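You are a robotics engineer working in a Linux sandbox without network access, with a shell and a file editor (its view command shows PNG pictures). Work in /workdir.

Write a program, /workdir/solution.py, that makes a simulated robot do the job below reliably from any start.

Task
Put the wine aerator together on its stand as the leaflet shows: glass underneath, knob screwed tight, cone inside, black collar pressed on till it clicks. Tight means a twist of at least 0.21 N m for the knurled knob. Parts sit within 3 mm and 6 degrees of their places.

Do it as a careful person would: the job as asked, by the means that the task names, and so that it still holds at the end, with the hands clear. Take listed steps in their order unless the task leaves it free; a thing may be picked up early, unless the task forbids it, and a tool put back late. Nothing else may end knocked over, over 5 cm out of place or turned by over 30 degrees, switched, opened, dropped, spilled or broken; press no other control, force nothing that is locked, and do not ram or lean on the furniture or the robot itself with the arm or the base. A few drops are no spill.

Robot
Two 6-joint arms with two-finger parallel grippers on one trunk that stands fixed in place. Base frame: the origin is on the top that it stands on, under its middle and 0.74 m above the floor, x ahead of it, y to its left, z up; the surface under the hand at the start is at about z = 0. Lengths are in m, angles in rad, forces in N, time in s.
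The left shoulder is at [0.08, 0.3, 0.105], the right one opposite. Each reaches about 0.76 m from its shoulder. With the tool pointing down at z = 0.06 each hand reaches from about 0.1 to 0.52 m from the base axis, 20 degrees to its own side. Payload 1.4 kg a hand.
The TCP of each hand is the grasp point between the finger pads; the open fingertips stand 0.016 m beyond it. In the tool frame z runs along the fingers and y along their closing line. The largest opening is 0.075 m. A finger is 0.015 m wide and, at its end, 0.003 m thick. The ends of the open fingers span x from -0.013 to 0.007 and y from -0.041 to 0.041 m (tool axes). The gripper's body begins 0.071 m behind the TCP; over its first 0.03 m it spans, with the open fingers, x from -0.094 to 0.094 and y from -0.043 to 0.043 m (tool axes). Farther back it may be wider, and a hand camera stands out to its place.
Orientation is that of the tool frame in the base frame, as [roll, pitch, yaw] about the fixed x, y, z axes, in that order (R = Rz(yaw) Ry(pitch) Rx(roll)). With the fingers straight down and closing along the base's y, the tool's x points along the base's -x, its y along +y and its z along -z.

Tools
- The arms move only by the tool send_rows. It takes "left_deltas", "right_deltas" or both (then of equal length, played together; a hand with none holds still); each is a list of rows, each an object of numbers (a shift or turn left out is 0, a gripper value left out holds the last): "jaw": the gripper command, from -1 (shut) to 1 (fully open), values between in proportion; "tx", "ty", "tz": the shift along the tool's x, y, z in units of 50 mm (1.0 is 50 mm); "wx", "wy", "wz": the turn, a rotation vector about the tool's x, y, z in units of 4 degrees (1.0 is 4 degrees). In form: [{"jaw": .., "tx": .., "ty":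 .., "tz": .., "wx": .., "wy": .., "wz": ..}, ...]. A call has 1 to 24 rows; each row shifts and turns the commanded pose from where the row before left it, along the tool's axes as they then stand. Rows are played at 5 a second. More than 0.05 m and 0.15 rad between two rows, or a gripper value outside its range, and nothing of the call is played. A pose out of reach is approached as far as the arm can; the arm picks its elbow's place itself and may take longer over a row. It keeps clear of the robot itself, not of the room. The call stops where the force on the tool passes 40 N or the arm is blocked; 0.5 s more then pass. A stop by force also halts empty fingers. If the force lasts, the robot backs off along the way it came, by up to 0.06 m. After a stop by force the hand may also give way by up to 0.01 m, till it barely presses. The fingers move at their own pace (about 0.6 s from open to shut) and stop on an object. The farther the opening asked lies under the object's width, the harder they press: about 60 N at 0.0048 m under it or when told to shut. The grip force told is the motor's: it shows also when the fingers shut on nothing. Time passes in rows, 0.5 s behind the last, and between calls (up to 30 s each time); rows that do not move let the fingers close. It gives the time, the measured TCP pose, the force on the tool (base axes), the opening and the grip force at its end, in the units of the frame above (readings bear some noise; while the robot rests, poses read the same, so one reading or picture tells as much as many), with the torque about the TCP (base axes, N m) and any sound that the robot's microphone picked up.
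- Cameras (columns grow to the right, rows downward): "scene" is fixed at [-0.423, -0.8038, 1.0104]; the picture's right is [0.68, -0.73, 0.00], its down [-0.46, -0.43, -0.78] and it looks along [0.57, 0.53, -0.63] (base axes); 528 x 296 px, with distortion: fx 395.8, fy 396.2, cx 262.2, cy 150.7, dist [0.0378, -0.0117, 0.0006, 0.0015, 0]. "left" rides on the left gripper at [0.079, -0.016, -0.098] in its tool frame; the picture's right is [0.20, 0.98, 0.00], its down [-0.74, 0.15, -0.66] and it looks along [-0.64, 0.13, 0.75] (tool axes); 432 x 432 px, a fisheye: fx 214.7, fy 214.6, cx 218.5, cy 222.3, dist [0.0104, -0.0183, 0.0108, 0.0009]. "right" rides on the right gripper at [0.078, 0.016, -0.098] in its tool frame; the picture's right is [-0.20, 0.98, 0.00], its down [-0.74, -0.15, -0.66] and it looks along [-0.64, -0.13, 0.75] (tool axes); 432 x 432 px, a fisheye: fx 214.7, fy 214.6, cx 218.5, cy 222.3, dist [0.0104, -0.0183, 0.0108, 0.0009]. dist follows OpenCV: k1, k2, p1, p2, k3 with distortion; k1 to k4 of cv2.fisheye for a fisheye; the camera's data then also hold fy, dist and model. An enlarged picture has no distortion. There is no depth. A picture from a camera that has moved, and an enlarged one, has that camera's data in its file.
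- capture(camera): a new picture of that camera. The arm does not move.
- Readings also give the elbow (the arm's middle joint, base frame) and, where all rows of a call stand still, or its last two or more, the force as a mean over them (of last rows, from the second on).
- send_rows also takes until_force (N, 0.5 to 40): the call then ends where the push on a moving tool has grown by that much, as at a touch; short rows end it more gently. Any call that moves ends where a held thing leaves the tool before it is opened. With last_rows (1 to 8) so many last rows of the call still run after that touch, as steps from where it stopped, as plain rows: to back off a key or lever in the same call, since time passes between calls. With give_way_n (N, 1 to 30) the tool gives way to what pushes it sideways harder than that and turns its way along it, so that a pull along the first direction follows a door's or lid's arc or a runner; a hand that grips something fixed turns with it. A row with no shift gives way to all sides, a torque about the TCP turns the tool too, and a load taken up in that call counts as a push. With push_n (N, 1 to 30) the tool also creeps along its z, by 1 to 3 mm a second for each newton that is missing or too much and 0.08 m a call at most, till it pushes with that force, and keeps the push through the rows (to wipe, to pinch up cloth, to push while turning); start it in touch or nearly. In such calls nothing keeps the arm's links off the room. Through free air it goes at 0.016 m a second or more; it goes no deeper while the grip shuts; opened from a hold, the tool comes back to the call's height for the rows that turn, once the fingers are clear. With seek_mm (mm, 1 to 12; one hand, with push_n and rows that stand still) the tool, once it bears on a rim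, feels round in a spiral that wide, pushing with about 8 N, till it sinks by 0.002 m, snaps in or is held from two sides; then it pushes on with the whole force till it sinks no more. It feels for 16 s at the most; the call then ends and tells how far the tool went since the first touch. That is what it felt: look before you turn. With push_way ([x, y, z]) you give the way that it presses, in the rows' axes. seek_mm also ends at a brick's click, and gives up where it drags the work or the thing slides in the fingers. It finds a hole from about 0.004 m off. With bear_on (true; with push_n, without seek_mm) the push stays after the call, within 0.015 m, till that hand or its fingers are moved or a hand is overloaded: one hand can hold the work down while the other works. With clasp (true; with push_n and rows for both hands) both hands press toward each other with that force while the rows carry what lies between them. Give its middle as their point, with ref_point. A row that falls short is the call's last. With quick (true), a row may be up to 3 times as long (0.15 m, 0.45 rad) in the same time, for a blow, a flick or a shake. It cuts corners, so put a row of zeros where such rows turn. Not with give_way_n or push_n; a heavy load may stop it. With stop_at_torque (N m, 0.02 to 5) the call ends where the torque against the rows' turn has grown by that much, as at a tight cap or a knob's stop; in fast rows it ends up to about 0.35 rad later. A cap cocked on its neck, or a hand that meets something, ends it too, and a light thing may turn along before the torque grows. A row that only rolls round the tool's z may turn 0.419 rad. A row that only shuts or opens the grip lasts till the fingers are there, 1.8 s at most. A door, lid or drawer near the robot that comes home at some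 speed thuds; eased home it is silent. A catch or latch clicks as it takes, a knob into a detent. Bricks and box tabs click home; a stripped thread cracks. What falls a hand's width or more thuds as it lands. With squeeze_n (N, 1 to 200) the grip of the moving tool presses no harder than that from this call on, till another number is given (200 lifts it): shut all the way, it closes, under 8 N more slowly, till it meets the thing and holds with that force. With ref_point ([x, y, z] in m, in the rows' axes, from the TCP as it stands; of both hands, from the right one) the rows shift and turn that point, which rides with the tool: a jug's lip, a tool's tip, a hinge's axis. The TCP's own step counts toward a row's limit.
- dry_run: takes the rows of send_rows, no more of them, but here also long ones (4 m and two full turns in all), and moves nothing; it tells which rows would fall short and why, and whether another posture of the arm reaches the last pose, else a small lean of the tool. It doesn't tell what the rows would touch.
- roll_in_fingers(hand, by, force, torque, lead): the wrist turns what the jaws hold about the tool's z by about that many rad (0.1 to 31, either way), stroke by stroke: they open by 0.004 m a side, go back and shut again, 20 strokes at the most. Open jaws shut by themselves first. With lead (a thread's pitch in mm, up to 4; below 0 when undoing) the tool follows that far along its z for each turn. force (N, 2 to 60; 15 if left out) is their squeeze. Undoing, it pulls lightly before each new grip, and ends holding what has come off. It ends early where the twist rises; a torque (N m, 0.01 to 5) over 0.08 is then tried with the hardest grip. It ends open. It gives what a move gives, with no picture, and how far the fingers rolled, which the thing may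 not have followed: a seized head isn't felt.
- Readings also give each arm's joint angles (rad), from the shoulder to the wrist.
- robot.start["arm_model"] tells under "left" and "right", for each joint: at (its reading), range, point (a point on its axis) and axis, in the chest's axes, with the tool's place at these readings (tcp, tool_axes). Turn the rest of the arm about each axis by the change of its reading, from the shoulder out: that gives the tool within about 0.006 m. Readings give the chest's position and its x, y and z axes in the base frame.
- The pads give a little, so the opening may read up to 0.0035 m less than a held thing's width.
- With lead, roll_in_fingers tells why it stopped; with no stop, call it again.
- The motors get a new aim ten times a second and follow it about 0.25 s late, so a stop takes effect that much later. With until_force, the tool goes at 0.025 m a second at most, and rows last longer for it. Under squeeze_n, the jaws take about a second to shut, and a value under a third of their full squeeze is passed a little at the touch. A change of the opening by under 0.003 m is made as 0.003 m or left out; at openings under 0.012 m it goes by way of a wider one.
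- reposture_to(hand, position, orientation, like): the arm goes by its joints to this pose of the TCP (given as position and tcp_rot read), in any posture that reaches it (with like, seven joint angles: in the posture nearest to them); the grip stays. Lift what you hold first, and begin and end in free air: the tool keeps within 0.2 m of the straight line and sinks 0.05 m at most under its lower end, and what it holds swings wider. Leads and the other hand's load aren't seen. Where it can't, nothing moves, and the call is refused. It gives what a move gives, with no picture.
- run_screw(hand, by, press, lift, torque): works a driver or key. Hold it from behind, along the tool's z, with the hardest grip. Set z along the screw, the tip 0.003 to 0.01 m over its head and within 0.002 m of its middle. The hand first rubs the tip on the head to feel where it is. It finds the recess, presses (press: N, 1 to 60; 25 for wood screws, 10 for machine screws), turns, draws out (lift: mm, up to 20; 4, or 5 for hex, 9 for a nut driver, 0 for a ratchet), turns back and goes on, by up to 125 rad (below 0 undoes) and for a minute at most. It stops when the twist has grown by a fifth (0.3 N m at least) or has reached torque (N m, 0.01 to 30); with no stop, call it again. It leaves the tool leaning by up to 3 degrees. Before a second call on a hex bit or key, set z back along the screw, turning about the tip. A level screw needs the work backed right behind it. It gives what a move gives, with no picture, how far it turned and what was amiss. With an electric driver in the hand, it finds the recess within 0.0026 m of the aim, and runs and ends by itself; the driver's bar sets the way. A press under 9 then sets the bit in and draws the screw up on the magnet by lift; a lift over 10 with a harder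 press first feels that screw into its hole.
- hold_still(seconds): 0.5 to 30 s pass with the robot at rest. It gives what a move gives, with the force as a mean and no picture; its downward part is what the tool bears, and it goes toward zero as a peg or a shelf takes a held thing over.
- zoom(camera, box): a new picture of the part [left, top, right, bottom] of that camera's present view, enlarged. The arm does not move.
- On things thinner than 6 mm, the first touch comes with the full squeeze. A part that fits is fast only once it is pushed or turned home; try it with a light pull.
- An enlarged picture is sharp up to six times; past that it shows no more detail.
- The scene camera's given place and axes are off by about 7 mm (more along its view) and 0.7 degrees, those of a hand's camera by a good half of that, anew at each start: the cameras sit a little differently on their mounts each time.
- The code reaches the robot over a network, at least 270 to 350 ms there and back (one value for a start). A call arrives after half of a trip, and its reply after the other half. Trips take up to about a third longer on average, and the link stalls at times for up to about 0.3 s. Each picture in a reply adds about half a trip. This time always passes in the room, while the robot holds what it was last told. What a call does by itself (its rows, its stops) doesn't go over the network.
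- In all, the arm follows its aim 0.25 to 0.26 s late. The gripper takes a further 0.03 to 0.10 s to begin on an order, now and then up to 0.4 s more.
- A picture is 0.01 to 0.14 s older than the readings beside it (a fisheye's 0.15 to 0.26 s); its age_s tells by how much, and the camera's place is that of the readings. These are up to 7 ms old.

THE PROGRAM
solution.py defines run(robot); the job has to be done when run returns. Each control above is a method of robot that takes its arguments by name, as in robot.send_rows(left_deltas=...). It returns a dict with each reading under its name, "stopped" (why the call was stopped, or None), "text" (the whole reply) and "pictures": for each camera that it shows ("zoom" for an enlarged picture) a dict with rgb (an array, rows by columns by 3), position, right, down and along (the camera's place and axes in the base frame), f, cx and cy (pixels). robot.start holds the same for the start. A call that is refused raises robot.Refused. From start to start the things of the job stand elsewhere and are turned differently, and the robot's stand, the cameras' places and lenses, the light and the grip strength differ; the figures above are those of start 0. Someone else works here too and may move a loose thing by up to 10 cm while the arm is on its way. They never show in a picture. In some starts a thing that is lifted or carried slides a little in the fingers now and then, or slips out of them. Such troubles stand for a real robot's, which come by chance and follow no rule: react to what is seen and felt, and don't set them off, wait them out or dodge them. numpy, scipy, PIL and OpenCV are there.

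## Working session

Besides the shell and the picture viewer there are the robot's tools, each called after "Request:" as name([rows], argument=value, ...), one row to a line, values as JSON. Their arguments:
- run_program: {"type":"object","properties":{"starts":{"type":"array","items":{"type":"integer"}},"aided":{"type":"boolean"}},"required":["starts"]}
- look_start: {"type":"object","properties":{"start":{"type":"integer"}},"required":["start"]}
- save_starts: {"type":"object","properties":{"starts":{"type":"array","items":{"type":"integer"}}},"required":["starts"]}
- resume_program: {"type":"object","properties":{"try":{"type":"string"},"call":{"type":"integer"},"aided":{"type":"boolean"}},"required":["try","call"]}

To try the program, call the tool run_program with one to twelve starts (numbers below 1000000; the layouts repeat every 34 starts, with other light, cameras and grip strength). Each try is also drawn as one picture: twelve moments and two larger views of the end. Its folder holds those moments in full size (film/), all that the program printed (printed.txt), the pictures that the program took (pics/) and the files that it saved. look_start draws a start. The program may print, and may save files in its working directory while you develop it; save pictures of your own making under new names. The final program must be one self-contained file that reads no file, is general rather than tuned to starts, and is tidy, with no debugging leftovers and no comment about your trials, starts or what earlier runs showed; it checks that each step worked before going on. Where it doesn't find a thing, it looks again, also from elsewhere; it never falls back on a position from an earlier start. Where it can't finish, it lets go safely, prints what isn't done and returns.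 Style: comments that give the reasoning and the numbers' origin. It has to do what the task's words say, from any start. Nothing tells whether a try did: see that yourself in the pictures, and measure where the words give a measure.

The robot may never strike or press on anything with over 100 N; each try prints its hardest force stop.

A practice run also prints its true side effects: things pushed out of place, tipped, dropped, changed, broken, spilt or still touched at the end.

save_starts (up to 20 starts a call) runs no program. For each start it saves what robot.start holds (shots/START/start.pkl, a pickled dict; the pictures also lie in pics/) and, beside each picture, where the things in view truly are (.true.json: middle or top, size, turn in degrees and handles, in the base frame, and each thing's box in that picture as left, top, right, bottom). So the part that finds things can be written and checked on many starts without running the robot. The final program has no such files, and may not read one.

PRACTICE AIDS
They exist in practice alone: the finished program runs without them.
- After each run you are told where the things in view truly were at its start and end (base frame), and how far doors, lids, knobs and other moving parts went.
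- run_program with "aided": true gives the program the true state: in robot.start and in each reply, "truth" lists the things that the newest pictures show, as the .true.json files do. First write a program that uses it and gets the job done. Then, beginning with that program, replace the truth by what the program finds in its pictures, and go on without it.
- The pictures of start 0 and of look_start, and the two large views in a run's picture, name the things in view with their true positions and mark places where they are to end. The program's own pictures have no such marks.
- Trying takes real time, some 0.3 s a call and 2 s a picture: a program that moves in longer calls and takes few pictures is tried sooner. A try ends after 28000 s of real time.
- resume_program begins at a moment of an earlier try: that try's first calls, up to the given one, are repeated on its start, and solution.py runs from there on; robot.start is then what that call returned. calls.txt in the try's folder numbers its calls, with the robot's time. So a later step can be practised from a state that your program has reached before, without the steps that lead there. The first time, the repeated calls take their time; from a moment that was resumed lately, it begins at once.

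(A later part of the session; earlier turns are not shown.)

```bash
cd /workdir && cat src/rig.py src/find.py exp/harness.py exp/e12.py exp/util.py
```

```text
class Trouble(Exception):
    """A step did not go as planned; the job takes stock and goes on from what it then sees."""


class Rig:
    """The robot's arms and cameras, tied to the belief."""

    def __init__(self, robot):
        self.robot, self.belief, self.opening, self.heard = robot, Belief(), {}, ""
        self.read(robot.start)
        self.planner = Planner(self.belief)
        self.aim = {hand: read_pose(robot.start, hand) for hand in SIDE}
        self.lens = {camera: View(picture) for camera, picture in robot.start["pictures"].items()}
        T = self.lens["scene"].T
        self.belief.put("scene camera", None, T, spread(np.array([7, 7, 14]), 0.7))
        for hand in SIDE:
            self.belief.put(hand + " camera", hand, MOUNT[hand], spread(3.5, 0.35))

    def read(self, reply):
        self.reply = reply
        for hand in SIDE:
            q, finer = read_joints(reply, hand), ik(hand, read_pose(reply, hand))[0]
            self.belief.moved(hand, finer if abs(finer - q).max() < 0.02 else q)
            self.opening[hand] = reply[hand + "_gripper_width"]

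    def call(self, control, **arguments):
        try:
            reply = getattr(self.robot, control)(**arguments)
        except self.robot.Refused as refusal:
            raise Trouble(f"{control} was refused: {refusal}")
        self.heard += "".join(row for row in reply["text"].splitlines() if row.startswith("heard"))
        return reply

    def held(self, hand):
        return next((name for name in PARTS if self.belief.parent.get(name) == hand), None)

    # ---- moving

    def send(self, hand, rows, **options):
        for i in range(0, len(rows), 24):
            self.read(self.call("send_rows", **{hand + "_deltas": rows[i:i + 24]}, **options))
            if self.reply["stopped"]:
                self.aim[hand] = read_pose(self.reply, hand)
                raise Trouble(f"the {hand} arm stopped: {self.reply['stopped']}")

    def play(self, hand, Q):
        """Command these joint readings one after the other, as rows of at most 0.035 m and 0.12 rad."""
        rows = []
        for goal in fk(hand, Q):
            for T in line(self.aim[hand], goal, 0.035, 0.12):
                D = inv(self.aim[hand]) @ T
                steps = np.r_[D[:3, 3] / 0.05, rotvec(D[:3, :3]) / np.radians(4)]
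                rows.append(dict(zip(("tx", "ty", "tz", "wx", "wy", "wz"), steps.tolist())))
                self.aim[hand] = T
        self.send(hand, rows)

    def jaws(self, hand, opening, squeeze=200):
        self.send(hand, [{"jaw": float(np.clip(opening / 0.0375 - 1, -1, 1))}], squeeze_n=squeeze)

    def shaken(self, hand, Q, swing=0.9):
        """Joint waypoints with a tremble that lifts the joints' friction, dying away at the last one."""
        reach = np.linalg.norm(fk(hand, Q[-1])[:2, 3] - [0.06, 0.3 * SIDE[hand]])
        band = np.array([0.005, 0.002 + 0.031 * reach, -0.0115, 0.012, 0.010, 0.0085])
        size = np.r_[np.full(len(Q) - 1, swing), np.linspace(1.85, 0.4, 12), 0]
        Q = np.vstack([Q, np.tile(Q[-1], (12, 1))])
        return Q + (size * (-1) ** np.arange(len(Q)))[:, None] * band

    def anchor(self, hand):
        """At rest in free air the tool hangs where its command puts it, so the reading tells the command's sag."""
        now = read_pose(self.reply, hand)
        d = between(self.aim[hand], now)
        self.aim[hand] = nudge(self.aim[hand], d * (0.4 if np.linalg.norm(d[:3]) < 0.002 else 0.8), self.aim[hand][:3, 3])

    def ease(self, hand, T, step=0.008, free=True, bias=0):
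        """Go straight to a true tool pose, to about half a millimetre."""
        q = np.clip(self.planner.solve(hand, T)[0], Q_LOW + 0.02, Q_HIGH - 0.02)
        if np.linalg.norm(between(fk(hand, q + self.belief.correction(hand)), T)[:3]) > 0.02:
            raise Trouble(f"a pose is out of the {hand} arm's reach")
        self.play(hand, self.shaken(hand, ik(hand, line(self.aim[hand], fk(hand, q + bias), step, 0.05))[0]))
        if free:
            self.anchor(hand)

    def travel(self, hand, q):
        """Go round everything to these joint readings."""
        name = self.held(hand)
        load = None if name is None else balls((apply(self.belief.local[name], SHAPES[name].skin), 3, 4))
        way = self.planner.path(hand, self.belief.joints[hand], q, self.opening[hand], load)
        if way is None:
            raise Trouble(f"the {hand} arm finds no free path")
        Q = []
        for a, b in zip(way, way[1:]):
            tips = fk(hand, np.linspace(a, b, 9))[:, :3, 3]
            n = int(max(np.linalg.norm(np.diff(tips, axis=0), axis=1).sum() / 0.022, abs(b - a).max() / 0.07)) + 2
            u = np.linspace(0, 1, n + 1)[1:, None]
            Q += [*(a + (b - a) * (u - 0.6 * np.sin(2 * np.pi * u) / (2 * np.pi))), b]
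        self.play(hand, np.vstack([Q, self.shaken(hand, q[None])]))
        self.anchor(hand)

    # ---- looking

    def blank(self, camera):
        """The camera's view as it is believed to stand, without a new picture."""
        view = copy.copy(self.lens[camera])
        view.T = self.belief.pose(camera + " camera")
        view.camera = camera
        return view

    def picture(self, camera, P=None):
        """A new picture, enlarged so that it just holds the points P if they are given."""
        view = self.blank(camera)
        box = None if P is None else view.box(P)
        if box is None:
            picture = self.call("capture", camera=camera)["pictures"][camera]
        else:
            picture = self.call("zoom", camera=camera, box=box)["pictures"]["zoom"]
        new = View(picture)
        new.T, new.camera = view.T, camera
        return new

    def screens(self, camera, name):
        """What may hide a thing from a camera: shape, pose and slack."""
        b = self.belief
        found = [(SHAPES[other], b.pose(other), -0.0003) for other in SHAPES if other in b.local and other != name]
        rough = [MAST_BALLS[:, :4], *(foot[:, :4] for foot in FOOT_BALLS.values())]
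        for hand in SIDE:
            found.append((gripper(round(self.opening[hand] * 1000)), b.pose(hand), 0.0006 if hand == camera else 0.002))
            if hand != camera:
                centres, radii, _ = arm_balls(hand, b.joints[hand] + b.correction(hand), self.opening[hand])
                rough.append(np.c_[centres, radii][radii > 0.015])
        rough = np.vstack(rough)
        return found + [(Balls(rough[:, :3], rough[:, 3]), np.eye(4), 0.0)]

    def match(self, view, name, shape=None):
        """Fit a thing in a picture. Gives how good the fit is (None: out of sight) and what the belief could learn from it."""
        b, frame = self.belief, view.camera + " camera"
        view.T = b.pose(frame)
        T0, D = b.seen_from(name, frame)
        screens = self.screens(view.camera, name) if shape is None else ()
        shape = shape or SHAPES[name]
        E = outline(view, shape, T0, screens)
        if len(E) < 25:
            return None, None
        P = apply(T0, E[:, :3])
        if name in SHAPES:
            # A thing that is 1 % smaller than its model seems 1 % farther away.
            ray = P.mean(0) - view.T[:3, 3]
            T0, D[:3, b.slot[name + " size"]] = moved_by(T0, b.error[name + " size"] * ray), ray[:, None]
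        floor = fit_floor(view, P, T0[:3, 3]) * (5 if name == "glass" else 1)
        cov = D @ b.P @ D.T + floor + spread(0.3, 0.3)
        T, H, quality = locate(view, shape, T0, cov, screens)
        x, info = between(T0, T), np.linalg.inv(cov)
        self.note(view, name, T0, T, quality, x @ info @ x, len(E), cov)
        soften = np.linalg.inv(np.eye(6) + H @ floor)
        return quality * (x @ info @ x < 30), (D, soften @ H, soften @ (H + info) @ x)

    def pushed(self, name, mm):
        """Allow that a thing on the table has been pushed a little, and turned by as many degrees."""
        if self.belief.parent[name] is None:
            self.belief.loosen(name, on_table(self.belief.pose(name), mm, mm * (name in TURNED), 0))

    def measure(self, view, name, roam=False):
        """Learn from a thing's fit if that is good. With roam, a fit in doubt has to stand against the best one nearby."""
        b = self.belief
        quality, lesson = self.match(view, name)
        if quality is None:
            return None
        if roam and quality < SURE_FIT:
            kept = b.P.copy()
            self.pushed(b.root(name), 8 if b.parent[name] is None else 4)
            if b.parent[name] is not None:
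                b.loosen(name, play_of(name, 4, 6))
            rival = self.match(view, name)
            if (rival[0] or 0) > 1.25 * max(quality, GOOD_FIT):
                quality, lesson = rival
            else:
                b.P = kept
        if quality >= GOOD_FIT:
            b.learn(*lesson)
        return bool(quality >= GOOD_FIT)

    def note(self, *a):
        pass

    def look(self, camera, names, P=None, roam=False):
        """Measure things in one picture of the points P, or of the first thing as a whole."""
        view = self.blank(camera)
        T = self.belief.pose(names[0])
        E = outline(view, SHAPES[names[0]], T, self.screens(camera, names[0]), 2.0 if camera in SIDE else 0.7)
        if len(E) < 12:
            return dict.fromkeys(names)
        P = apply(T, E[:, :3]) if P is None else P
        doubt = self.belief.doubt(names[0], camera + " camera")[:3, :3]
        margin = 0.007 + 2.5 * np.sqrt(np.trace(doubt) / 2)
        view = self.picture(camera, (P[:, None] + margin * np.vstack([np.eye(3), -np.eye(3)])).reshape(-1, 3))
        return {name: self.measure(view, name, roam) for name in names}

    def look_aside(self, hand, names, P=None):
        """Measure things with the two cameras that don't ride on this hand: they see what it can only judge by size."""
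        for camera in ("scene", OTHER[hand]):
            self.look(camera, names, P)

    def find_fingers(self, hand):
        """The open fingers in a hand's picture tell how its camera sits on the mount."""
        quality, lesson = self.match(self.blank(hand), hand, gripper(round(self.opening[hand] * 1000), True))
        if (quality or 0) >= GOOD_FIT:
            self.belief.learn(*lesson)

    def say(self, *a):
        pass

class Finder(Rig):

    def __init__(self, robot):
        super().__init__(robot)
        self.lost = {}

    def lose(self, name):
        """Strike a thing and all on it from the belief, and note where it was last."""
        b = self.belief
        for other in [other for other, parent in b.parent.items() if parent == name]:
            self.lose(other)
        self.lost[name] = b.pose(name)[:3, 3]
        b.forget(name)

    def confirm(self, hand, names, P=None, needed=False):
        """Measure things with a hand's camera. Where that fails on the first, the others try; else it counts as lost."""
        names = list(dict.fromkeys(names))
        for name, seen in self.look(hand, names, P, True).items():
            if seen is False or (seen is None and needed and name == names[0]):
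                if not any(self.look(camera, [name], roam=True)[name] for camera in (hand, "scene", OTHER[hand])):
                    self.lose(name)
                    raise Trouble(f"the {name} is not where it was")

    def panorama(self, camera, P, grain=0.0009):
        """Enlarged pictures of the points P, put together as one, with pixels of about that size at the points."""
        view = self.blank(camera)
        C = apply(inv(view.T), P)
        u = view.pixels(C)
        C = C[(abs(C[:, :2]) < 1.2 * C[:, 2:]).all(1) & (u > 0).all(1) & (u < view.size).all(1)]
        if len(C) < 10:
            return None
        flat = C[:, :2] / C[:, 2:]
        low, span = flat.min(0), np.ptp(flat, axis=0) + 0.02
        f = min(np.clip(np.median(C[:, 2]) / grain, 1.3 * view.f[0], 6 * view.f[0]), 1500 / np.sqrt(span.prod()))
        whole = copy.copy(view)
        whole.f, whole.c, whole.model, whole.size = np.array([f, f]), (0.01 - low) * f, None, (span * f).astype(int)
        whole.rgb = np.zeros((*whole.size[::-1], 3), np.uint8)
        step = span / np.ceil(span * f / (0.9 * view.size))
        for cell in np.unique(((flat - low + 0.01) / step).astype(int), axis=0):
            corners = low - 0.01 + (cell + [[-0.05, -0.05], [1.05, 1.05]]) * step
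            tile = self.picture(camera, apply(view.T, np.c_[corners, [1, 1]]))
            if tile.model in (None, "pinhole"):
                k = f / tile.f
                cv2.warpAffine(tile.rgb, np.c_[np.diag(k), whole.c - k * tile.c], tuple(whole.size.tolist()), whole.rgb, cv2.INTER_LINEAR, cv2.BORDER_TRANSPARENT)
        return whole
import pickle,time,traceback,os
class Spy:
    """counts calls, keeps the last truth"""
    def __init__(s,robot,n=0): s.robot=robot; s.start=robot.start; s.Refused=robot.Refused; s.n=n; s.truth=tru(robot.start); s.clock=robot.start['clock']; s.job=None; s.fresh=set(s.truth); s.was_held=set(); s.last=None
    def __getattr__(s,k):
        f=getattr(s.robot,k)
        def g(**a):
            if s.clock>2600: raise RuntimeError('too long')
            s.n+=1; r=f(**a); t=tru(r); s.clock=r.get('clock',s.clock); s.last=r
            if k!='send_rows': s.fresh=set(t)
            for n,v in t.items():
                o=s.truth.get(n); held=s.job is not None and s.job.belief.parent.get(n) in SIDE
                if o and not held and n not in s.was_held and (np.linalg.norm(np.subtract(v['centre'],o['centre']))>.0035 or abs(v['tilt']-o['tilt'])>5) and n!='knob':
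                    print('   MOVED',s.n,n,o['centre'],'->',v['centre'],o['yaw'],v['yaw'],'tilt',v['tilt'])
                s.was_held=(set(s.was_held)-{n})|({n} if held else set())
            s.truth.update(t)
            if k=='send_rows':
                extra=[l for l in r['text'].split('\n') if not l.startswith(('left_','right_','clock','chest','stops so far','left joints allow','right joints allow'))]
                if any(extra): print('   TEXT',s.n,' | '.join(extra)[:300])
            return r
        return g
def dev(base):
  class Dev(base):
    fits=[]
    def say(s,*a): print('%3d %4.0fs cpu%4.0f'%(s.robot.n,s.robot.clock,time.process_time()),*a,flush=True)
    def note(s,view,name,T0,T,q,m,n,cov=None):
        t=s.robot.truth.get(name); e=''
        if t: e=(1000*(apply(T,SHAPES[name].middle)-t['centre'])).round(0)
        print('      fit%d@%d %s %s q=%.2f m=%.1f n=%d move'%(len(s.fits),s.robot.n,view.camera,name,q,m,n),err(T0,T),'vs truth',e)
        s.fits.append(dict(view={k:getattr(view,k) for k in ('T','f','c','model','dist','size','camera')},name=name,T0=T0,T=T,q=q,m=m,n=n,cov=cov,call=s.robot.n,truth=dict(s.robot.truth),
            things={k:s.belief.pose(k) for k in SHAPES if k in s.belief.local},parent=dict(s.belief.parent),hands={h:(s.belief.pose(h),s.opening[h],s.belief.joints[h]+s.belief.correction(h)) for h in SIDE}))
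    def dump(s): pickle.dump(s.fits,open('fits.pkl','wb'))
    def advance(s,name):
        s.checkpoint(); super().advance(name)
    def checkpoint(s):
        def plain(v):
            if isinstance(v,View): return ('View',{a:getattr(v,a) for a in ('rgb','T','f','c','model','dist','size')})
            if isinstance(v,Grip): return ('Grip',v.__dict__)
            if isinstance(v,dict): return {k:plain(x) for k,x in v.items()}
            return v
        p=s.planner
        d=dict(belief=s.belief.__dict__,planner=dict(rest=p.rest,failed=p.failed,free=p.free.points,table=p.table.points),truth=s.robot.truth,
               more=plain({k:v for k,v in s.__dict__.items() if k not in ('belief','planner','robot','reply')}))
        pickle.dump(d,open('ck_%d.pkl'%s.robot.n,'wb')); s.dump()
  return Dev
def restore(cls,robot,run,n):
    d=pickle.load(open(f'/workdir/runs/{run}/ck_{n}.pkl','rb')); s=cls.__new__(cls); s.robot=Spy(robot,n); s.robot.job=s; s.robot.truth={**d['truth'],**s.robot.truth}
    s.belief=Belief(); s.belief.__dict__.update(d['belief'])
    def full(v):
        if isinstance(v,tuple) and len(v)==2 and v[0]=='View': o=View.__new__(View); o.__dict__.update(v[1]); return o
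        if isinstance(v,tuple) and len(v)==2 and v[0]=='Grip': return Grip(**v[1])
        if isinstance(v,dict): return {k:full(x) for k,x in v.items()}
        return v
    s.__dict__.update(full(d['more'])); s.planner=p=Planner(s.belief); p.rest=d['planner']['rest']; p.failed=d['planner']['failed']; p.free=ConvexHull(d['planner']['free']); p.table=ConvexHull(d['planner']['table'])
    s.reply=robot.start
    return s
WORK=np.array([(x,y,z) for x in np.arange(-.1,.8,.02) for y in np.arange(-.74,.75,.02) for z in (0,.09) if np.hypot(x-.06,abs(y)-.3)<.75 and np.hypot(x,y)<.88])
class Aided:
    """finds things by the truth"""
    def keep(j,cam,P=WORK,tag=''):
        v=j.panorama(cam,P)
        if v is None: return
        k=j.robot.n; cv2.imwrite(f'pano_{k}_{cam}{tag}.png',v.rgb[:,:,::-1]); b=j.belief
        pickle.dump(dict(view={a:getattr(v,a) for a in ('T','f','c','model','dist','size','camera')},truth=dict(j.robot.truth),belief=b.__dict__,opening=j.opening,
            things={n:b.pose(n) for n in SHAPES if n in b.local}),open(f'pano_{k}_{cam}{tag}.pkl','wb'))
    def from_truth(j,n):
        t=j.robot.truth[n]; T=truth_pose(t,n); b=j.belief
        if n=='column' and t['tilt']>45:
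            for cam in ('scene','left','right'):
                v=j.picture(cam,np.array(t['centre'])+.1*np.vstack([np.eye(3),-np.eye(3)])); best=(0,T)
                for a in np.arange(0,360,12):
                    T=truth_pose(dict(t,yaw=a),n); b.put(n,None,T,on_table(T,4,0)); b.parent[n]=None
                    c=pose(p=t['centre']); sc=j.screens(cam,n); E=outline(v,SHAPES[n],T,sc)
                    if len(E)>40:
                        T0,D=b.seen_from(n,cam+' camera'); q=locate(v,SHAPES[n],T,D@b.P@D.T+spread([6,6,.3],[.3,.3,5]),sc)[2]
                        if q>best[0]: best=(q,T)
                T=best[1]
                if best[0]>.28: break
        b.put(n,None,T,on_table(T,8,6 if n in TURNED else 0))
    def survey(j):
        for h in SIDE: j.find_fingers(h)
        if COLLECT:
            for c in ('scene','left','right'): j.keep(c,tag='_first')
        for n in sorted(j.robot.truth,key=lambda n:n=='column'):
            if n=='column': j.look('scene',['base'])
            T=truth_pose(j.robot.truth[n],n); j.belief.put(n,None,T,on_table(T,8,3 if n in TURNED else 0))
        for n in ('base','column','body','arm','collar','dish','sieve','cone','knob','glass','leaflet'):
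            if n in j.belief.local: j.look('scene',[n])
        for h in SIDE:
            v=j.blank(h)
            for n in ('base','arm','body','collar','column','dish'):
                if n in j.belief.local: j.measure(v,n)
        j.planner.map_room()
        for h in SIDE: j.planner.choose_rest(h)
        if COLLECT or len(j.robot.truth)<11:
            for h in SIDE: j.to_rest(h)
            for c in ('scene','left','right'): j.keep(c,tag='_rest')
            for n in j.robot.truth:
                if n not in j.belief.local: j.from_truth(n)
            j.planner.map_room()
    def find_lost(j):
        if not j.lost: return
        for n in [n for n in SHAPES if n in j.lost]:
            P=WORK[np.linalg.norm(WORK[:,:2]-j.lost[n][:2],axis=1)<.16]
            for c in ('scene','left','right'): j.keep(c,P,'_lost'+n)
            t=j.robot.truth[n]; print('   LOST',n,'last',j.lost.pop(n).round(3),t['centre'],t['yaw'],t['tilt'],t['foot_top_z'])
            if n!='base' and np.linalg.norm(apply(j.belief.pose(STEPS[n].on)@seat_of(n),SHAPES[n].middle)-t['centre'])<.012 if n in STEPS and STEPS[n].on in j.belief.local else False:
                j.belief.put(n,STEPS[n].on,seat_of(n),play_of(n,2,2)); j.look_aside('left',[n]); j.look('left',[n])
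            elif t['foot_top_z'][0]>.004 or (t['tilt']>5 and n!='column'): raise RuntimeError('tumbled')
            else: j.from_truth(n); j.look('scene',[n])
COLLECT=True

def logged(f):
    """run f with all prints going to log.txt; print only a digest"""
    import sys,io
    out=sys.stdout; sys.stdout=open('log.txt','w',buffering=1)
    try: f()
    except Exception: traceback.print_exc(file=sys.stdout)
    sys.stdout.close(); sys.stdout=out
    L=open('log.txt').read().split('\n')
    print('\n'.join(l[:130] for l in [l for l in L[:-3] if l.startswith(('Trouble',))][:4]+L[-3:]))
def run(robot):
    class J(Aided,Job): pass
    def f():
        j=dev(J)(Spy(robot)); j.robot.job=j
        try: j.work()
        finally: j.say('DONE',j.done); j.dump()
    logged(f)
np.set_printoptions(precision=4,suppress=True,linewidth=170)
def err(A,B):
    return np.r_[1000*(B[:3,3]-A[:3,3]),np.degrees(rotvec(B[:3,:3]@A[:3,:3].T))].round(1)
SHORT={'slate base':'base','drip dish':'dish','small tasting glass':'glass','square column':'column','wooden arm':'arm','knurled knob':'knob','aerator body':'body','spreader cone':'cone','pouring collar':'collar','sediment sieve':'sieve','wine aerator leaflet':'leaflet'}
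def tru(r): return {SHORT.get(t['name'],t['name']):t for t in r.get('truth') or []}
def truth_pose(t,name):
    s=SHAPES[name]; R=turn(2,np.radians(t['yaw']))
    if name=='column' and t['tilt']>45: R=R@turn(1,-np.pi/2)
    return pose(p=t['centre'])@R@pose(p=-s.middle)
```

```bash
cd /workdir && cat src/job.py
```

```text
def ring(T, radius, low, high):
    return apply(T, [(x * radius, y * radius, z) for x, y in ((1, 0), (-1, 0), (0, 1), (0, -1)) for z in (low, high)])


class Job(Finder):
    """The steps of the leaflet, each checked before the next."""

    def __init__(self, robot):
        super().__init__(robot)
        self.done, self.grip, self.unchecked = [], {}, list(STEPS)[3:]

    # ---- taking and leaving

    def to_rest(self, hand):
        if abs(self.belief.joints[hand] - self.planner.rest[hand]).max() > 0.1:
            self.travel(hand, self.planner.rest[hand])

    def grasps(self, hand):
        """The pads give, so the opening reads up to 3.5 mm under the part's width."""
        return -0.005 < self.opening[hand] - self.grip[hand].width < 0.003

    def withdraw(self, visit):
        hand = visit.grip.hand
        self.jaws(hand, visit.grip.parting)
        self.belief.relax(hand)
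        self.ease(hand, moved_by(self.belief.pose(hand), visit.way))

    @contextlib.contextmanager
    def close_quarters(self, visit, rise):
        """On trouble among the parts, get clear the way the hand came: straight up with a part, else with open jaws."""
        hand = visit.grip.hand
        try:
            yield
        except Trouble:
            self.check_hold(hand)
            if self.held(hand):
                self.belief.relax(hand)
                self.ease(hand, moved_by(self.belief.pose(hand), rise * UP), 0.004)
            else:
                self.withdraw(visit)
            raise

    def check_hold(self, hand):
        name = self.held(hand)
        if name and not self.grasps(hand):
            self.lose(name)

    def reach(self, name, visit):
        """Bring the open jaws round a part, looking at it three times or more on the way in."""
        hand, b = visit.grip.hand, self.belief

        def tool(back=0):
            return moved_by(b.pose(name) @ visit.spin @ visit.grip.tool, back * visit.way)

        self.to_rest(OTHER[hand])
        self.jaws(hand, visit.grip.opening)
        self.travel(hand, self.planner.solve(hand, tool(1))[0])
        self.pushed(b.root(name), 2)
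        self.confirm(hand, [name, b.root(name)], needed=True)
        self.ease(hand, tool(0.55))
        with self.close_quarters(visit, 0):
            self.confirm(hand, [name])
            for _ in range(3):
                self.ease(hand, tool())
                self.confirm(hand, [name])
                if np.linalg.norm(between(b.pose(hand), tool())[:3]) < 0.0013:
                    break

    def shut(self, name, grip, squeeze):
        self.grip[grip.hand] = grip
        self.jaws(grip.hand, 0, squeeze)
        if not self.grasps(grip.hand):
            raise Trouble(f"the fingers shut to {self.opening[grip.hand] * 1000:.0f} mm on the {name}")

    def pick(self, name, visit):
        hand, b = visit.grip.hand, self.belief
        rise = self.planner.rise(name)
        self.reach(name, visit)
        with self.close_quarters(visit, 0):
            self.shut(name, visit.grip, STEPS[name].squeeze)
            b.put(name, hand, inv(visit.grip.tool), play_of(name, 1.3, 2.0))
            self.ease(hand, moved_by(b.pose(hand), rise * UP), 0.004)
        self.confirm(hand, [name])

    def carry(self, name, T):
        """Bring the held part to about this pose, and see how it sits in the fingers there."""
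        b = self.belief
        hand = b.parent[name]
        self.to_rest(OTHER[hand])
        self.travel(hand, self.planner.solve(hand, T @ inv(b.local[name]))[0])
        b.loosen(name, play_of(name, 1, 1.5))
        self.confirm(hand, [name])

    def set_down(self, name, visit, spot):
        """Leave the held part on the table; 1 mm of overshoot makes sure that it touches."""
        hand, b = visit.grip.hand, self.belief
        self.carry(name, moved_by(spot @ visit.spin, 0.03 * UP))
        with self.close_quarters(visit, 0.03):
            for height in (0.008, -0.001):
                self.ease(hand, moved_by(spot @ visit.spin, height * UP) @ inv(b.local[name]), 0.003, free=height > 0)
        b.put(name, None, spot, on_table(spot, 2.5, 2))
        self.withdraw(visit)
        self.confirm(hand, [name], needed=True)

    # ---- fitting

    def seat_view(self, name, hand, aside=False):
        """Measure the held part against the mouth of its seat."""
        b, step = self.belief, STEPS[name]
        mouth = b.pose(step.on) @ seat_of(name) @ shift(z=(step.depth - step.free) / 1000)
        P = ring(mouth, min(SHAPES[name].high[1] + 0.008, 0.04), -0.02, 0.03)
        b.loosen(name, play_of(name, 0.3, 0.4))
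        self.confirm(hand, [step.on, name], P)
        if aside:
            self.look_aside(hand, [step.on, name], np.vstack([P, apply(b.pose(name), SHAPES[name].skin)]))

    def line_up(self, name, hand, goal):
        """Let the held part hang at goal() over its seat. The chamfers take up 1.5 mm or more; half of that is aimed for."""
        b = self.belief
        for k in range(6):
            self.ease(hand, goal() @ inv(b.local[name]), 0.004)
            self.seat_view(name, hand, k < 2)
            off = between(b.pose(name), goal())
            self.say("line up", name, (off[:3] * 1000).round(1), np.degrees(off[3:]).round(1))
            if np.linalg.norm(off[:2]) < (0.0008 if k < 3 else 0.0012) and abs(off[2]) < 0.003 and np.linalg.norm(off[3:]) < 0.015:
                return
        if np.linalg.norm(off[:2]) > 0.002 or np.linalg.norm(off[3:]) > 0.04:
            raise Trouble(f"the {name} can't be lined up with its seat")

    def lower(self, name, hand, goal, mouth):
        """Lower the part for as long as it is seen to follow, and tell whether it has gone in.

        On the chamfers it stops 2.5 mm in at the most. Once it is past them the seat guides it, and its weight takes it home."""
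        b, past = self.belief, mouth - min(0.0042, 0.55 * mouth)
        for height in (*np.arange(mouth - 0.007, 0.003, -0.014), -0.0005):
            self.ease(hand, goal(height) @ inv(b.local[name]), 0.002, free=False)
            b.relax(hand, 0.008)
            self.seat_view(name, hand)
            off = between(goal(0), b.pose(name))
            b.relax(hand)
            self.say("down", name, round(height * 1000, 1), (off[:3] * 1000).round(1), np.degrees(off[3:]).round(1))
            if off[2] > min(height + 0.005, past):
                break
        return off[2] < past

    def fit(self, name, visit):
        """Set the held part into its seat and let go."""
        hand, b, step = visit.grip.hand, self.belief, STEPS[name]
        depth, mouth = step.depth / 1000, (step.depth - step.free) / 1000

        def goal(height, aside=np.zeros(3)):
            return moved_by(b.pose(step.on) @ seat_of(name) @ shift(z=height) @ visit.spin, aside)

        self.carry(name, goal(depth + HOVER))
        self.pushed("base", 1)
        b.redraw(step.on + " size", SIZE ** 2)
        for thing in dict.fromkeys(("base", step.on)):
            self.confirm(hand, [thing])
        self.look_aside(hand, ["base"])
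        # What is least sure is the distance from the hand's camera, so a part that meets the rim is first tried nearer and farther.
        ray = unit((b.pose(name) - b.pose(hand + " camera"))[:3, 3] * [1, 1, 0])
        with self.close_quarters(visit, depth + 0.004):
            if step.free:
                self.line_up(name, hand, lambda: goal(depth + 0.004))
            for along, across in ((0, 0), (0, 0), (1.3, 0), (-1.3, 0), (0, 1.2), (0, -1.2), (2.5, 0), (-2.5, 0)):
                aside = (along * ray + across * np.cross(UP, ray)) / 1000
                self.line_up(name, hand, lambda: goal(mouth + 0.004, aside))
                if self.lower(name, hand, lambda height: goal(height, aside), mouth):
                    break
            else:
                raise Trouble(f"the {name} stands on the rim of its seat")
            if name == "collar":
                self.press(hand)
            self.ease(hand, b.pose(hand), free=False)
        b.put(name, step.on, seat_of(name), play_of(name, [0.7, 0.7, 2], [1, 1, 2.5]))
        self.withdraw(visit)
        self.confirm(hand, [name, step.on], needed=True)

    def seated(self, name):
        """Whether a part is in its place, to two thirds of the 3 mm and 6 degrees that are allowed."""
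        b = self.belief
        if b.parent[name] != STEPS[name].on:
            return False
        off = between(seat_of(name), b.local[name])
        self.say("seated?", name, (off[:3] * 1000).round(1), np.degrees(off[3:]).round(1))
        if name == "knob":
            # Once the thread has it, it can't be lifted off; it only has to be turned down.
            return off[2] < 0.0035
        return np.linalg.norm(off[:3]) < 0.0022 and np.linalg.norm(off[3:5 + bool(STEPS[name].ways)]) < np.radians(4)

    def press(self, hand):
        """Bear down on the gripped collar, harder by 4 N at a time, until it is heard to snap."""
        T, mouth = self.belief.pose(hand), apply(self.belief.pose("collar"), 0.02 * UP)
        q = self.planner.solve(hand, T)[0]
        for force in range(4, PRESS + 1, 4):
            if "snap" in self.heard:
                break
            self.ease(hand, T, 0.004, False, push_bias(hand, q, mouth, force))
            self.say("press", force, self.reply[hand + "_wrist_force"], self.heard)
        self.ease(hand, T, 0.004, False)

    def press_again(self):
        visit = cheapest(self.planner.gives("collar"))
        if visit is None:
            raise Trouble("no grip can press the collar")
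        self.reach("collar", visit)
        with self.close_quarters(visit, 0):
            self.shut("collar", visit.grip, STEPS["collar"].squeeze)
            self.press(visit.grip.hand)
        self.withdraw(visit)
        if "snap" not in self.heard:
            raise Trouble("the collar has not clicked")

    def tighten(self):
        """Turn the knob clockwise, stroke by stroke, until it holds the twist TIGHT."""
        b, visit = self.belief, self.planner.strokes()
        if visit is None:
            raise Trouble("no grip can turn the knob")
        hand, half = visit.grip.hand, visit.half

        def tool(angle):
            return b.pose("column") @ shift(z=b.local["knob"][2, 3]) @ visit.spin @ turn(2, angle) @ visit.grip.tool

        def swing(start, end, force=0):
            """Turn about the stud while bearing down with that force, and give the twist that the knob then holds."""
            angles = np.linspace(start, end, 2 + int(abs(end - start) / 0.13))[1:]
            Q = self.planner.solve(hand, np.array([tool(a) for a in angles]))[0]
            self.play(hand, self.shaken(hand, Q + [push_bias(hand, q, b.pose("knob")[:3, 3], force) for q in Q]))
            return self.reply[hand + "_wrist_torque"][2]

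        def centre():
            self.anchor(hand)
            self.pushed("base", 0.5)
            b.loosen("knob", spread([0, 0, 0.3], 0))
            self.confirm(hand, ["knob", "arm", "column"], ring(b.pose("knob"), 0.03, -0.04, 0.025))

        def firm_stroke(wanted, force):
            """Feel the way in steps of 10 degrees, and stop too if the stand turns along. Gives the last angle and the top twist."""
            stops, before, top = np.linspace(half, -half, 1 + int(2 * half / 0.17)), b.pose("base"), 0
            for start, angle in zip(stops, stops[1:]):
                twist = swing(start, angle, force)
                top = max(top, twist)
                self.say("   step", round(np.degrees(angle)), twist, self.reply[hand + "_wrist_force"])
                if top > 0.12:
                    self.pushed("base", 2)
                    self.look_aside(hand, ["base", "arm"])
                if twist >= wanted or abs(between(before, b.pose("base"))[5]) > np.radians(3):
                    break
            swing(angle, angle + 0.05)
            return angle + 0.05, top

        self.reach("knob", visit)
        angle, twist, firm, wanted, force = 0, 0, False, TIGHT, HOLD_DOWN
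        # The stud's free 7 mm take 5.6 turns.
        needed = 5.6 * np.pi / half
        with self.close_quarters(visit, 0):
            for stroke in range(int(1.4 * needed) + 6):
                self.jaws(hand, visit.grip.parting)
                centre()
                swing(angle, half)
                centre()
                if np.linalg.norm(between(b.pose(hand), tool(half))[:2]) > 0.0008:
                    self.ease(hand, tool(half))
                # A light grip slips, at about 0.15 N m, before the stand is dragged round; it serves until the knob is nearly down.
                firm = firm or b.local["knob"][2, 3] < KNOB_HOME + 0.4 * PITCH or twist > 0.12 or stroke > 1.1 * needed
                self.shut("knob", visit.grip, 200 if firm else 18)
                angle, twist = firm_stroke(wanted, force) if firm else (-half, swing(half, -half))
                self.say("stroke", firm, round(b.local["knob"][2, 3] * 1000, 1), round(np.degrees(angle)), twist)
                if firm and twist >= wanted:
                    break
                if firm and twist > 0.2:
                    # The stand or the pads gave way first: bear down harder, and give up a part of the margin.
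                    wanted, force = max(wanted - 0.03, 0.27), min(force + 4, 2 * HOLD_DOWN)
                elif twist < 0.12:
                    b.local["knob"] = shift(z=-PITCH * (half - angle) / (2 * np.pi)) @ b.local["knob"]
            else:
                raise Trouble("the knob does not get tight")
        self.withdraw(visit)
        b.put("arm", "column", seat_of("arm"), play_of("arm", 0.3, [0.4, 0.4, 1.5]))
        b.loosen("knob", spread([0, 0, 0.5], 0))
        self.pushed("base", 2)
        self.confirm(hand, ["base", "arm", "knob"])
        if b.local["knob"][2, 3] > KNOB_HOME + 0.0022:
            raise Trouble("the knob binds before it is down")

    # ---- the whole job

    def move(self, name, plan):
        """Carry out a plan. A grip that leads to trouble is thought less of the next time."""
        try:
            if self.belief.parent[name] not in SIDE:
                self.pick(name, plan.take)
            if plan.spot is None:
                self.fit(name, plan.give)
            else:
                self.set_down(name, plan.give, plan.spot)
        except Trouble:
            self.planner.failed[name, plan.take.grip.key] += 0.5
            raise

    def put_aside(self, name):
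        """Leave a held part on a free spot of the table."""
        plan = self.planner.relay(name, [Visit(0, self.grip[self.belief.parent[name]])], [], self.planner)
        if plan.spot is None:
            raise Trouble(f"no place is found to put the {name} down")
        self.move(name, plan)

    def advance(self, name):
        """Do the next thing that a step needs."""
        b = self.belief
        if not self.seated(name):
            grip = self.grip.get(b.parent[name])
            plan = self.planner.plan(name, grip)
            if grip and (plan is None or self.planner.failed[name, grip.key] >= 1):
                self.put_aside(name)
            elif plan is None:
                for hand in SIDE:
                    self.planner.choose_rest(hand)
                raise Trouble(f"no way is found to bring the {name} to its place")
            else:
                self.say("plan", name, round(plan.cost, 1), plan.take.grip.hand, plan.spot is not None)
                self.move(name, plan)
            return
        if name == "knob":
            self.tighten()
        if name == "collar" and "snap" not in self.heard:
            self.press_again()
        self.done.append(name)

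    def make_room(self):
        """Before anything is built, move those parts away that the stand would come to bar."""
        while self.unchecked:
            name = self.unchecked[0]
            if self.belief.parent[name] in SIDE:
                self.put_aside(name)
            if plan := self.planner.rescue(name):
                self.say("rescue", name)
                self.move(name, plan)
            self.unchecked.pop(0)

    def work(self):
        self.survey()
        troubles = 0
        for _ in range(60):
            try:
                self.find_lost()
                self.done = [name for name in self.done if self.belief.parent[name] == STEPS[name].on]
                todo = [name for name in STEPS if name not in self.done]
                if not todo or troubles >= MOST_TROUBLES:
                    break
                self.make_room()
                self.advance(todo[0])
            except Trouble as trouble:
                troubles += 1
                print(f"Trouble: {trouble}")
                for hand in SIDE:
                    self.check_hold(hand)
                if troubles > MOST_TROUBLES:
                    break
        for hand in SIDE:
            try:
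                if name := self.held(hand):
                    self.put_aside(name)
                self.to_rest(hand)
            except Trouble as trouble:
                print(f"Trouble: {trouble}")
```

```bash
cd /workdir && for s in 0 1 2 3 4 5 6 7 8 9 10 11; do echo "== $s"; grep -h "TEXT" runs/030_start$s/log.txt | grep -v "^   TEXT [0-9]* heard" | cut -c1-260 | awk '{k=$0; sub(/TEXT [0-9]+/,"",k); gsub(/[0-9.]+/,"#",k); if (c[k]++<3) print}' ; done; ls runs/030_start0 | head -50; head -5 runs/030_start0/calls.txt
```

```text
== 0
   TEXT 233 right hand out of reach, approached as far as the arm can: row 5 (row 5: the arm would meet the robot's body; short by 0.016 m and 0.035 rad)
   TEXT 235 right hand out of reach, approached as far as the arm can: row 1 (row 1: the arm would meet the robot's body; short by 0.013 m and 0.017 rad)
   TEXT 237 right hand out of reach, approached as far as the arm can: row 1 (row 1: the arm would meet the robot's body; short by 0.011 m and 0.017 rad)
== 1
   TEXT 666 left hand out of reach, approached as far as the arm can: row 3 (row 3: the arm would meet the other arm; short by 0.009 m and 0.035 rad)
   TEXT 668 left hand out of reach, approached as far as the arm can: row 1 (row 1: the arm would meet the other arm; short by 0.014 m and 0.052 rad)
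   TEXT 677 left hand out of reach, approached as far as the arm can: row 11 (row 11: the arm would meet the other arm; short by 0.007 m and 0.07 rad)
== 2
== 3
== 4
== 5
== 6
== 7
   TEXT 646 right hand out of reach, approached as far as the arm can: row 6 (row 6: the arm would meet the robot's body; short by 0.005 m and 0.017 rad)
== 8
== 9
   TEXT 129 left hand out of reach, approached as far as the arm can: row 3 (row 3: the arm would meet the robot's body; short by 0.004 m and 0.0 rad)
   TEXT 131 left hand out of reach, approached as far as the arm can: row 1 (row 1: the arm would meet the robot's body; short by 0.011 m and 0.017 rad)
   TEXT 133 left hand out of reach, approached as far as the arm can: row 1 (row 1: the arm would meet the robot's body; short by 0.011 m and 0.017 rad)
== 10
== 11
calls.txt
ck_103.pkl
ck_135.pkl
ck_179.pkl
ck_223.pkl
ck_241.pkl
ck_255.pkl
ck_269.pkl
ck_283.pkl
ck_297.pkl
ck_76.pkl
film
film.png
fits.pkl
log.txt
pano_14_scene_first.pkl
pano_14_scene_first.png
pano_18_left_first.pkl
pano_18_left_first.png
pano_24_right_first.pkl
pano_24_right_first.png
pano_54_scene_rest.pkl
pano_54_scene_rest.png
pano_66_left_rest.pkl
pano_66_left_rest.png
pano_76_right_rest.pkl
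pano_76_right_rest.png
pics
printed.txt
solution.py
1 0.6 s zoom
2 1.1 s zoom
3 1.6 s zoom
4 2.1 s zoom
5 2.6 s zoom
```

```bash
cd /workdir && cat mock.py t9.py st.py dev.py lay.py
```

```text
"""kinematic stand-in without pictures: catches python errors and planning gaps in the job's flow"""
from dev import *
import lay,sys,time
exec(open('exp/harness.py').read())
class Fake:
    class Refused(Exception): pass
    def __init__(s,n):
        s.start=pickle.load(open(f'shots/{n}/start.pkl','rb')); s.r={k:v for k,v in s.start.items() if k!='pictures'}; s.r['text']=''; s.r['stopped']=None
        T=lay.truth(n)
        for k in (n+34,n-34):
            if 0<=k<40: T={**lay.truth(k),**T}
        if n==13: T['sieve']=dict(lay.truth(0)['sieve'],centre=[.4,-.35,.012])
        if n==25: T['body']=dict(lay.truth(0)['body'],centre=[.35,-.32,.043])
        s.start['truth']=list(T.values()); s.T={h:read_pose(s.r,h) for h in SIDE}
    def send_rows(s,left_deltas=None,right_deltas=None,**k):
        h='left' if left_deltas else 'right'; rows=left_deltas or right_deltas; s.r=dict(s.r); s.r['clock']+=.2*len(rows)+.85; s.r['text']=''
        for w in rows:
            s.T[h]=s.T[h]@pose(rot(np.radians(4)*np.array([w.get(a,0) for a in ('wx','wy','wz')])),.05*np.array([w.get(a,0) for a in ('tx','ty','tz')]))
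            if 'jaw' in w: s.r[h+'_gripper_width']=(w['jaw']+1)*.0375 if w['jaw']>-1 else s.job.grip[h].width-.001
        s.r[h+'_position']=s.T[h][:3,3]; s.r[h+'_tcp_rot']=Rotation.from_matrix(s.T[h][:3,:3]).as_euler('xyz'); q=ik(h,s.T[h])[0]
        s.r[h+'_joint angles']=[q[0],q[1],0,q[2],q[3],q[4]+np.pi/2,q[5]]
        b=s.job.belief; s.r[h+'_wrist_torque']=[0,0,.5*(b.parent['knob']=='column' and b.local['knob'][2,3]<KNOB_HOME)]
        if b.parent['collar'] in SIDE: s.job.heard='snap'
        return s.r
    def capture(s,camera): s.r['clock']+=.5; return dict(s.r,pictures=s.start['pictures'])
    def zoom(s,camera,box): s.r['clock']+=.5; return dict(s.r,pictures={'zoom':s.start['pictures'][camera]})
class J(Aided,Job):
    pics=0
    def match(s,*a): return None,None
    def measure(s,view,name,roam=False): return True
    def keep(s,*a,**k): pass
    def picture(s,*a): s.pics+=1; return super().picture(*a)
    def say(s,*a):
        if V: print(s.robot.n,*a)
V='-v' in sys.argv
for n in [int(a) for a in sys.argv[1:] if a!='-v']:
    f=Fake(n); j=J(Spy(f)); f.job=j; t=time.time(); 
    j.work(); print(n,len(j.done),'calls',j.robot.n,'pics',j.pics,'clock',round(f.r['clock']),'cpu',round(time.time()-t))
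from dev import *
import lay,time,sys
def world(s,jiggle=None):
    T=lay.truth(s)
    for k in (s+34,s-34):
        if 0<=k<40: T={**lay.truth(k),**T}
    r=pickle.load(open(f'shots/{s}/start.pkl','rb'))
    b=Belief()
    for h in SIDE: b.joints[h]=read_joints(r,h)
    for n,t in T.items(): b.put(n,None,truth_pose(t,n),spread(0,0))
    if s==13: b.put('sieve',None,shift(.40,-.35),spread(0,0))
    if s==25: b.put('body',None,shift(.35,-.32),spread(0,0))
    return b
def lean(g): return np.degrees(np.arctan2(np.cross(g.tool[:3,1],g.tool[:3,2])[2],-g.tool[2,2]))*-1
def simulate(s,verbose=False):
    b=world(s); op={'left':.075,'right':.075}; p=Planner(b); o=[]; t0=time.time(); p.map_room()
    def go(h,q,name=None,tag=''):
        load=None if name is None else balls((apply(b.local[name],SHAPES[name].skin),3,4))
        if p.path(h,b.joints[h],q,op[h],load) is None: o.append('NOPATH'+tag)
        b.joints[h]=q
    for h in SIDE: p.choose_rest(h)
    o.append('rest '+' '.join('%d(%d)'%(np.degrees(p.rest[h][0]).round(),np.degrees(np.arccos(unit(apply(inv(fk(h,p.rest[h])@MOUNT[h]),b.pose('base')[:3,3]+.15*UP))[2]))) for h in SIDE))
    def room(h):
        if abs(b.joints[OTHER[h]]-p.rest[OTHER[h]]).max()>.1: go(OTHER[h],p.rest[OTHER[h]],tag='rest')
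    def do(name,plan):
            st=STEPS[name]
            take,spot,give=plan.take,plan.spot,plan.give; g=take.grip; h=g.hand; room(h); op[h]=g.opening
            T=b.pose(name)@take.spin@g.tool; go(h,p.solve(h,moved_by(T,take.way))[0],tag='take')
            b.joints[h]=p.solve(h,moved_by(T,.03*UP))[0]; op[h]=g.width; b.put(name,h,inv(g.tool),spread(0,0))
            G=(b.pose(st.on)@seat_of(name) if spot is None else spot); T=G@give.spin@g.tool
            go(h,p.solve(h,moved_by(T,UP*(st.depth/1000+HOVER if spot is None else .03)))[0],name,'give')
            b.put(name,None,G,spread(0,0)); b.joints[h]=p.solve(h,moved_by(T,give.way))[0]; op[h]=g.parting
            o.append('%s%s%+d%s %.1f'%('' if spot is None else '^' if name=='column' and G[2,2]>.5 else '~',h[0],round(lean(g)),'' if name!='arm' else 'bmr'[int(round(g.width*1000))!=34 and 1+(g.width>.04)],plan.cost))
    for name in list(STEPS)[3:]:
        plan=p.rescue(name)
        if plan: o.append('RESCUE '+name); do(name,plan)
    for name,st in STEPS.items():
        for k in range(3):
            plan=p.plan(name)
            if plan is None: o.append('FAIL '+name); break
            do(name,plan)
            if plan.spot is None: break
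        b.put(name,st.on,seat_of(name),spread(0,0))
        if name=='knob':
            v=p.strokes()
            if v is None: o.append('NOSTROKE')
            else:
                h=v.grip.hand; room(h); o.append('(%s%+d %d %.1f)'%(h[0],lean(v.grip),2*np.degrees(v.half),v.cost)); op[h]=v.grip.opening
                go(h,p.solve(h,moved_by(b.pose(name)@v.spin@v.grip.tool,v.way))[0],tag='knob')
    for h in SIDE: room(h)
    print('%2d'%s,' | '.join(o),'%.0fs'%(time.time()-t0),flush=True)
if __name__=='__main__':
  for s in [int(a) for a in sys.argv[1:]] or range(34): simulate(s)
"""st.py run: per start and part: number of tries at the rim (f = first step heights), time"""
import re,sys,glob,collections
for p in sorted(glob.glob('runs/%s_*/log.txt'%sys.argv[1]),key=lambda p:int(p.split('start')[1].split('/')[0])):
    n=collections.Counter(); u=collections.Counter(); prev=None; last=''; st=0; tw=[]; pr=0
    for l in open(p):
        m=re.search(r'(line up|down) (\w+)',l)
        if m:
            if m[1]=='down' and prev!=('down',m[2]): n[m[2]]+=1
            if m[1]=='line up': u[m[2]]+=1
            prev=(m[1],m[2])
        if ' stroke ' in l: st+=1; last=l.split('stroke')[1].strip()
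        if ' press ' in l: pr=l.split('press')[1].split()[0]
    print(p.split('/')[1][4:],' '.join('%s %d/%d'%(k[:4],n[k],u[k]) for k in n),'| strokes',st,last,'| press',pr)
import sys,pickle,os
from sheet import sheet
def load(*names):
    for n in names: exec(compile(open(f'/workdir/{n}.py').read(),f'/workdir/{n}.py','exec'),globals())
load('src/kin','src/cam','exp/util')
def rect(v,T,xr,yr,ppm=5,grid=10,gamma=0.7):
    """picture of the plane z=0 of frame T, x right, y up, in mm"""
    xs=np.arange(xr[0],xr[1],1/ppm); ys=np.arange(yr[1],yr[0],-1/ppm)
    X,Y=np.meshgrid(xs,ys); u=v.project(apply(T,np.stack([X,Y,0*X],-1).reshape(-1,3)/1000)).reshape(X.shape+(2,)).astype(np.float32)
    im=cv2.remap(v.rgb,u[...,0],u[...,1],cv2.INTER_CUBIC); im=(255*(im/255)**gamma).astype(np.uint8); o=im.copy()
    for x in range(int(np.ceil(xr[0]/grid))*grid,int(xr[1]),grid):
        c=int(round((x-xr[0])*ppm)); o[:,c]=(0,255,255); cv2.putText(im,str(x),(c+2,12),0,0.4,(0,0,255),1); cv2.putText(o,str(x),(c+2,12),0,0.4,(0,0,255),1)
    for y in range(int(np.ceil(yr[0]/grid+1e-6))*grid,int(yr[1]),grid):
        c=int(round((yr[1]-y)*ppm)); o[c]=(0,255,255); cv2.putText(im,str(y),(0,c-2),0,0.4,(0,0,255),1); cv2.putText(o,str(y),(0,c-2),0,0.4,(0,0,255),1)
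    return cv2.addWeighted(im,0.7,o,0.3,0)
load('src/shape','src/parts','src/body','src/spec','src/fit','src/belief','src/plan','src/rig','src/find','src/job')
def truth_pose(t,name):
    s=SHAPES[name]; R=turn(2,np.radians(t['yaw']))
    if name=='column' and t['tilt']>45: R=R@turn(1,-np.pi/2)
    return pose(p=t['centre'])@R@pose(p=-s.middle)
def overlay(v,items,k=2,gamma=0.7,others=()):
    im=cv2.resize((255*(v.rgb/255)**gamma).astype(np.uint8),None,fx=k,fy=k,interpolation=cv2.INTER_CUBIC)
    for i,(s,T) in enumerate(items):
        E=outline(v,s,T,others,3.0); u=(v.project(apply(T,E[:,:3]))+0.5)*k-0.5
        for p in u: cv2.circle(im,(int(p[0]*16),int(p[1]*16)),12,[(0,255,0),(255,0,255),(0,255,255),(255,128,0)][i%4],-1,cv2.LINE_AA,4)
    return im
def cam_cov(v,T,pos=0.004,ang=0.05):
    # uncertainty of a thing's pose that follows from the camera's
    d=T[:3,3]-v.T[:3,3]; A=np.eye(6); A[:3,3:]=-np.cross(np.eye(3),d)
    return A@np.diag([pos**2]*3+[ang**2]*3)@A.T
import json, numpy as np, pickle
short={'slate base':'base','drip dish':'dish','small tasting glass':'glass','square column':'column','wooden arm':'arm','knurled knob':'knob','aerator body':'body','spreader cone':'cone','pouring collar':'collar','sediment sieve':'sieve','wine aerator leaflet':'leaflet'}
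def truth(s):
    T={}
    for c in ('scene','left','right'):
        for t in json.load(open(f'/workdir/shots/{s}/pics/000_{c}.true.json'))['things']:
            T[short.get(t['name'],t['name'])]=t
    return T
if __name__=='__main__':
  print('   ',' '.join(f'{k:8s}' for k in short.values()))
  for s in range(40):
    T=truth(s)
    o=[]
    for k in short.values():
        if k not in T: o.append('  --    '); continue
        c=np.array(T[k]['centre'][:2])
        o.append('%3d/%3d '%(100*np.linalg.norm(c-[.06,.3]),100*np.linalg.norm(c-[.06,-.3])))
    b=T['base']
    print('%2d '%s,' '.join(o),b['centre'][:2],b['yaw'],[k for k in T if k not in short.values()],[k for k in T if T[k]['tilt']!=0 and k!='column'], {k:T[k]['size'] for k in T if T[k]['size']!=truth(0)[k]['size']})
```

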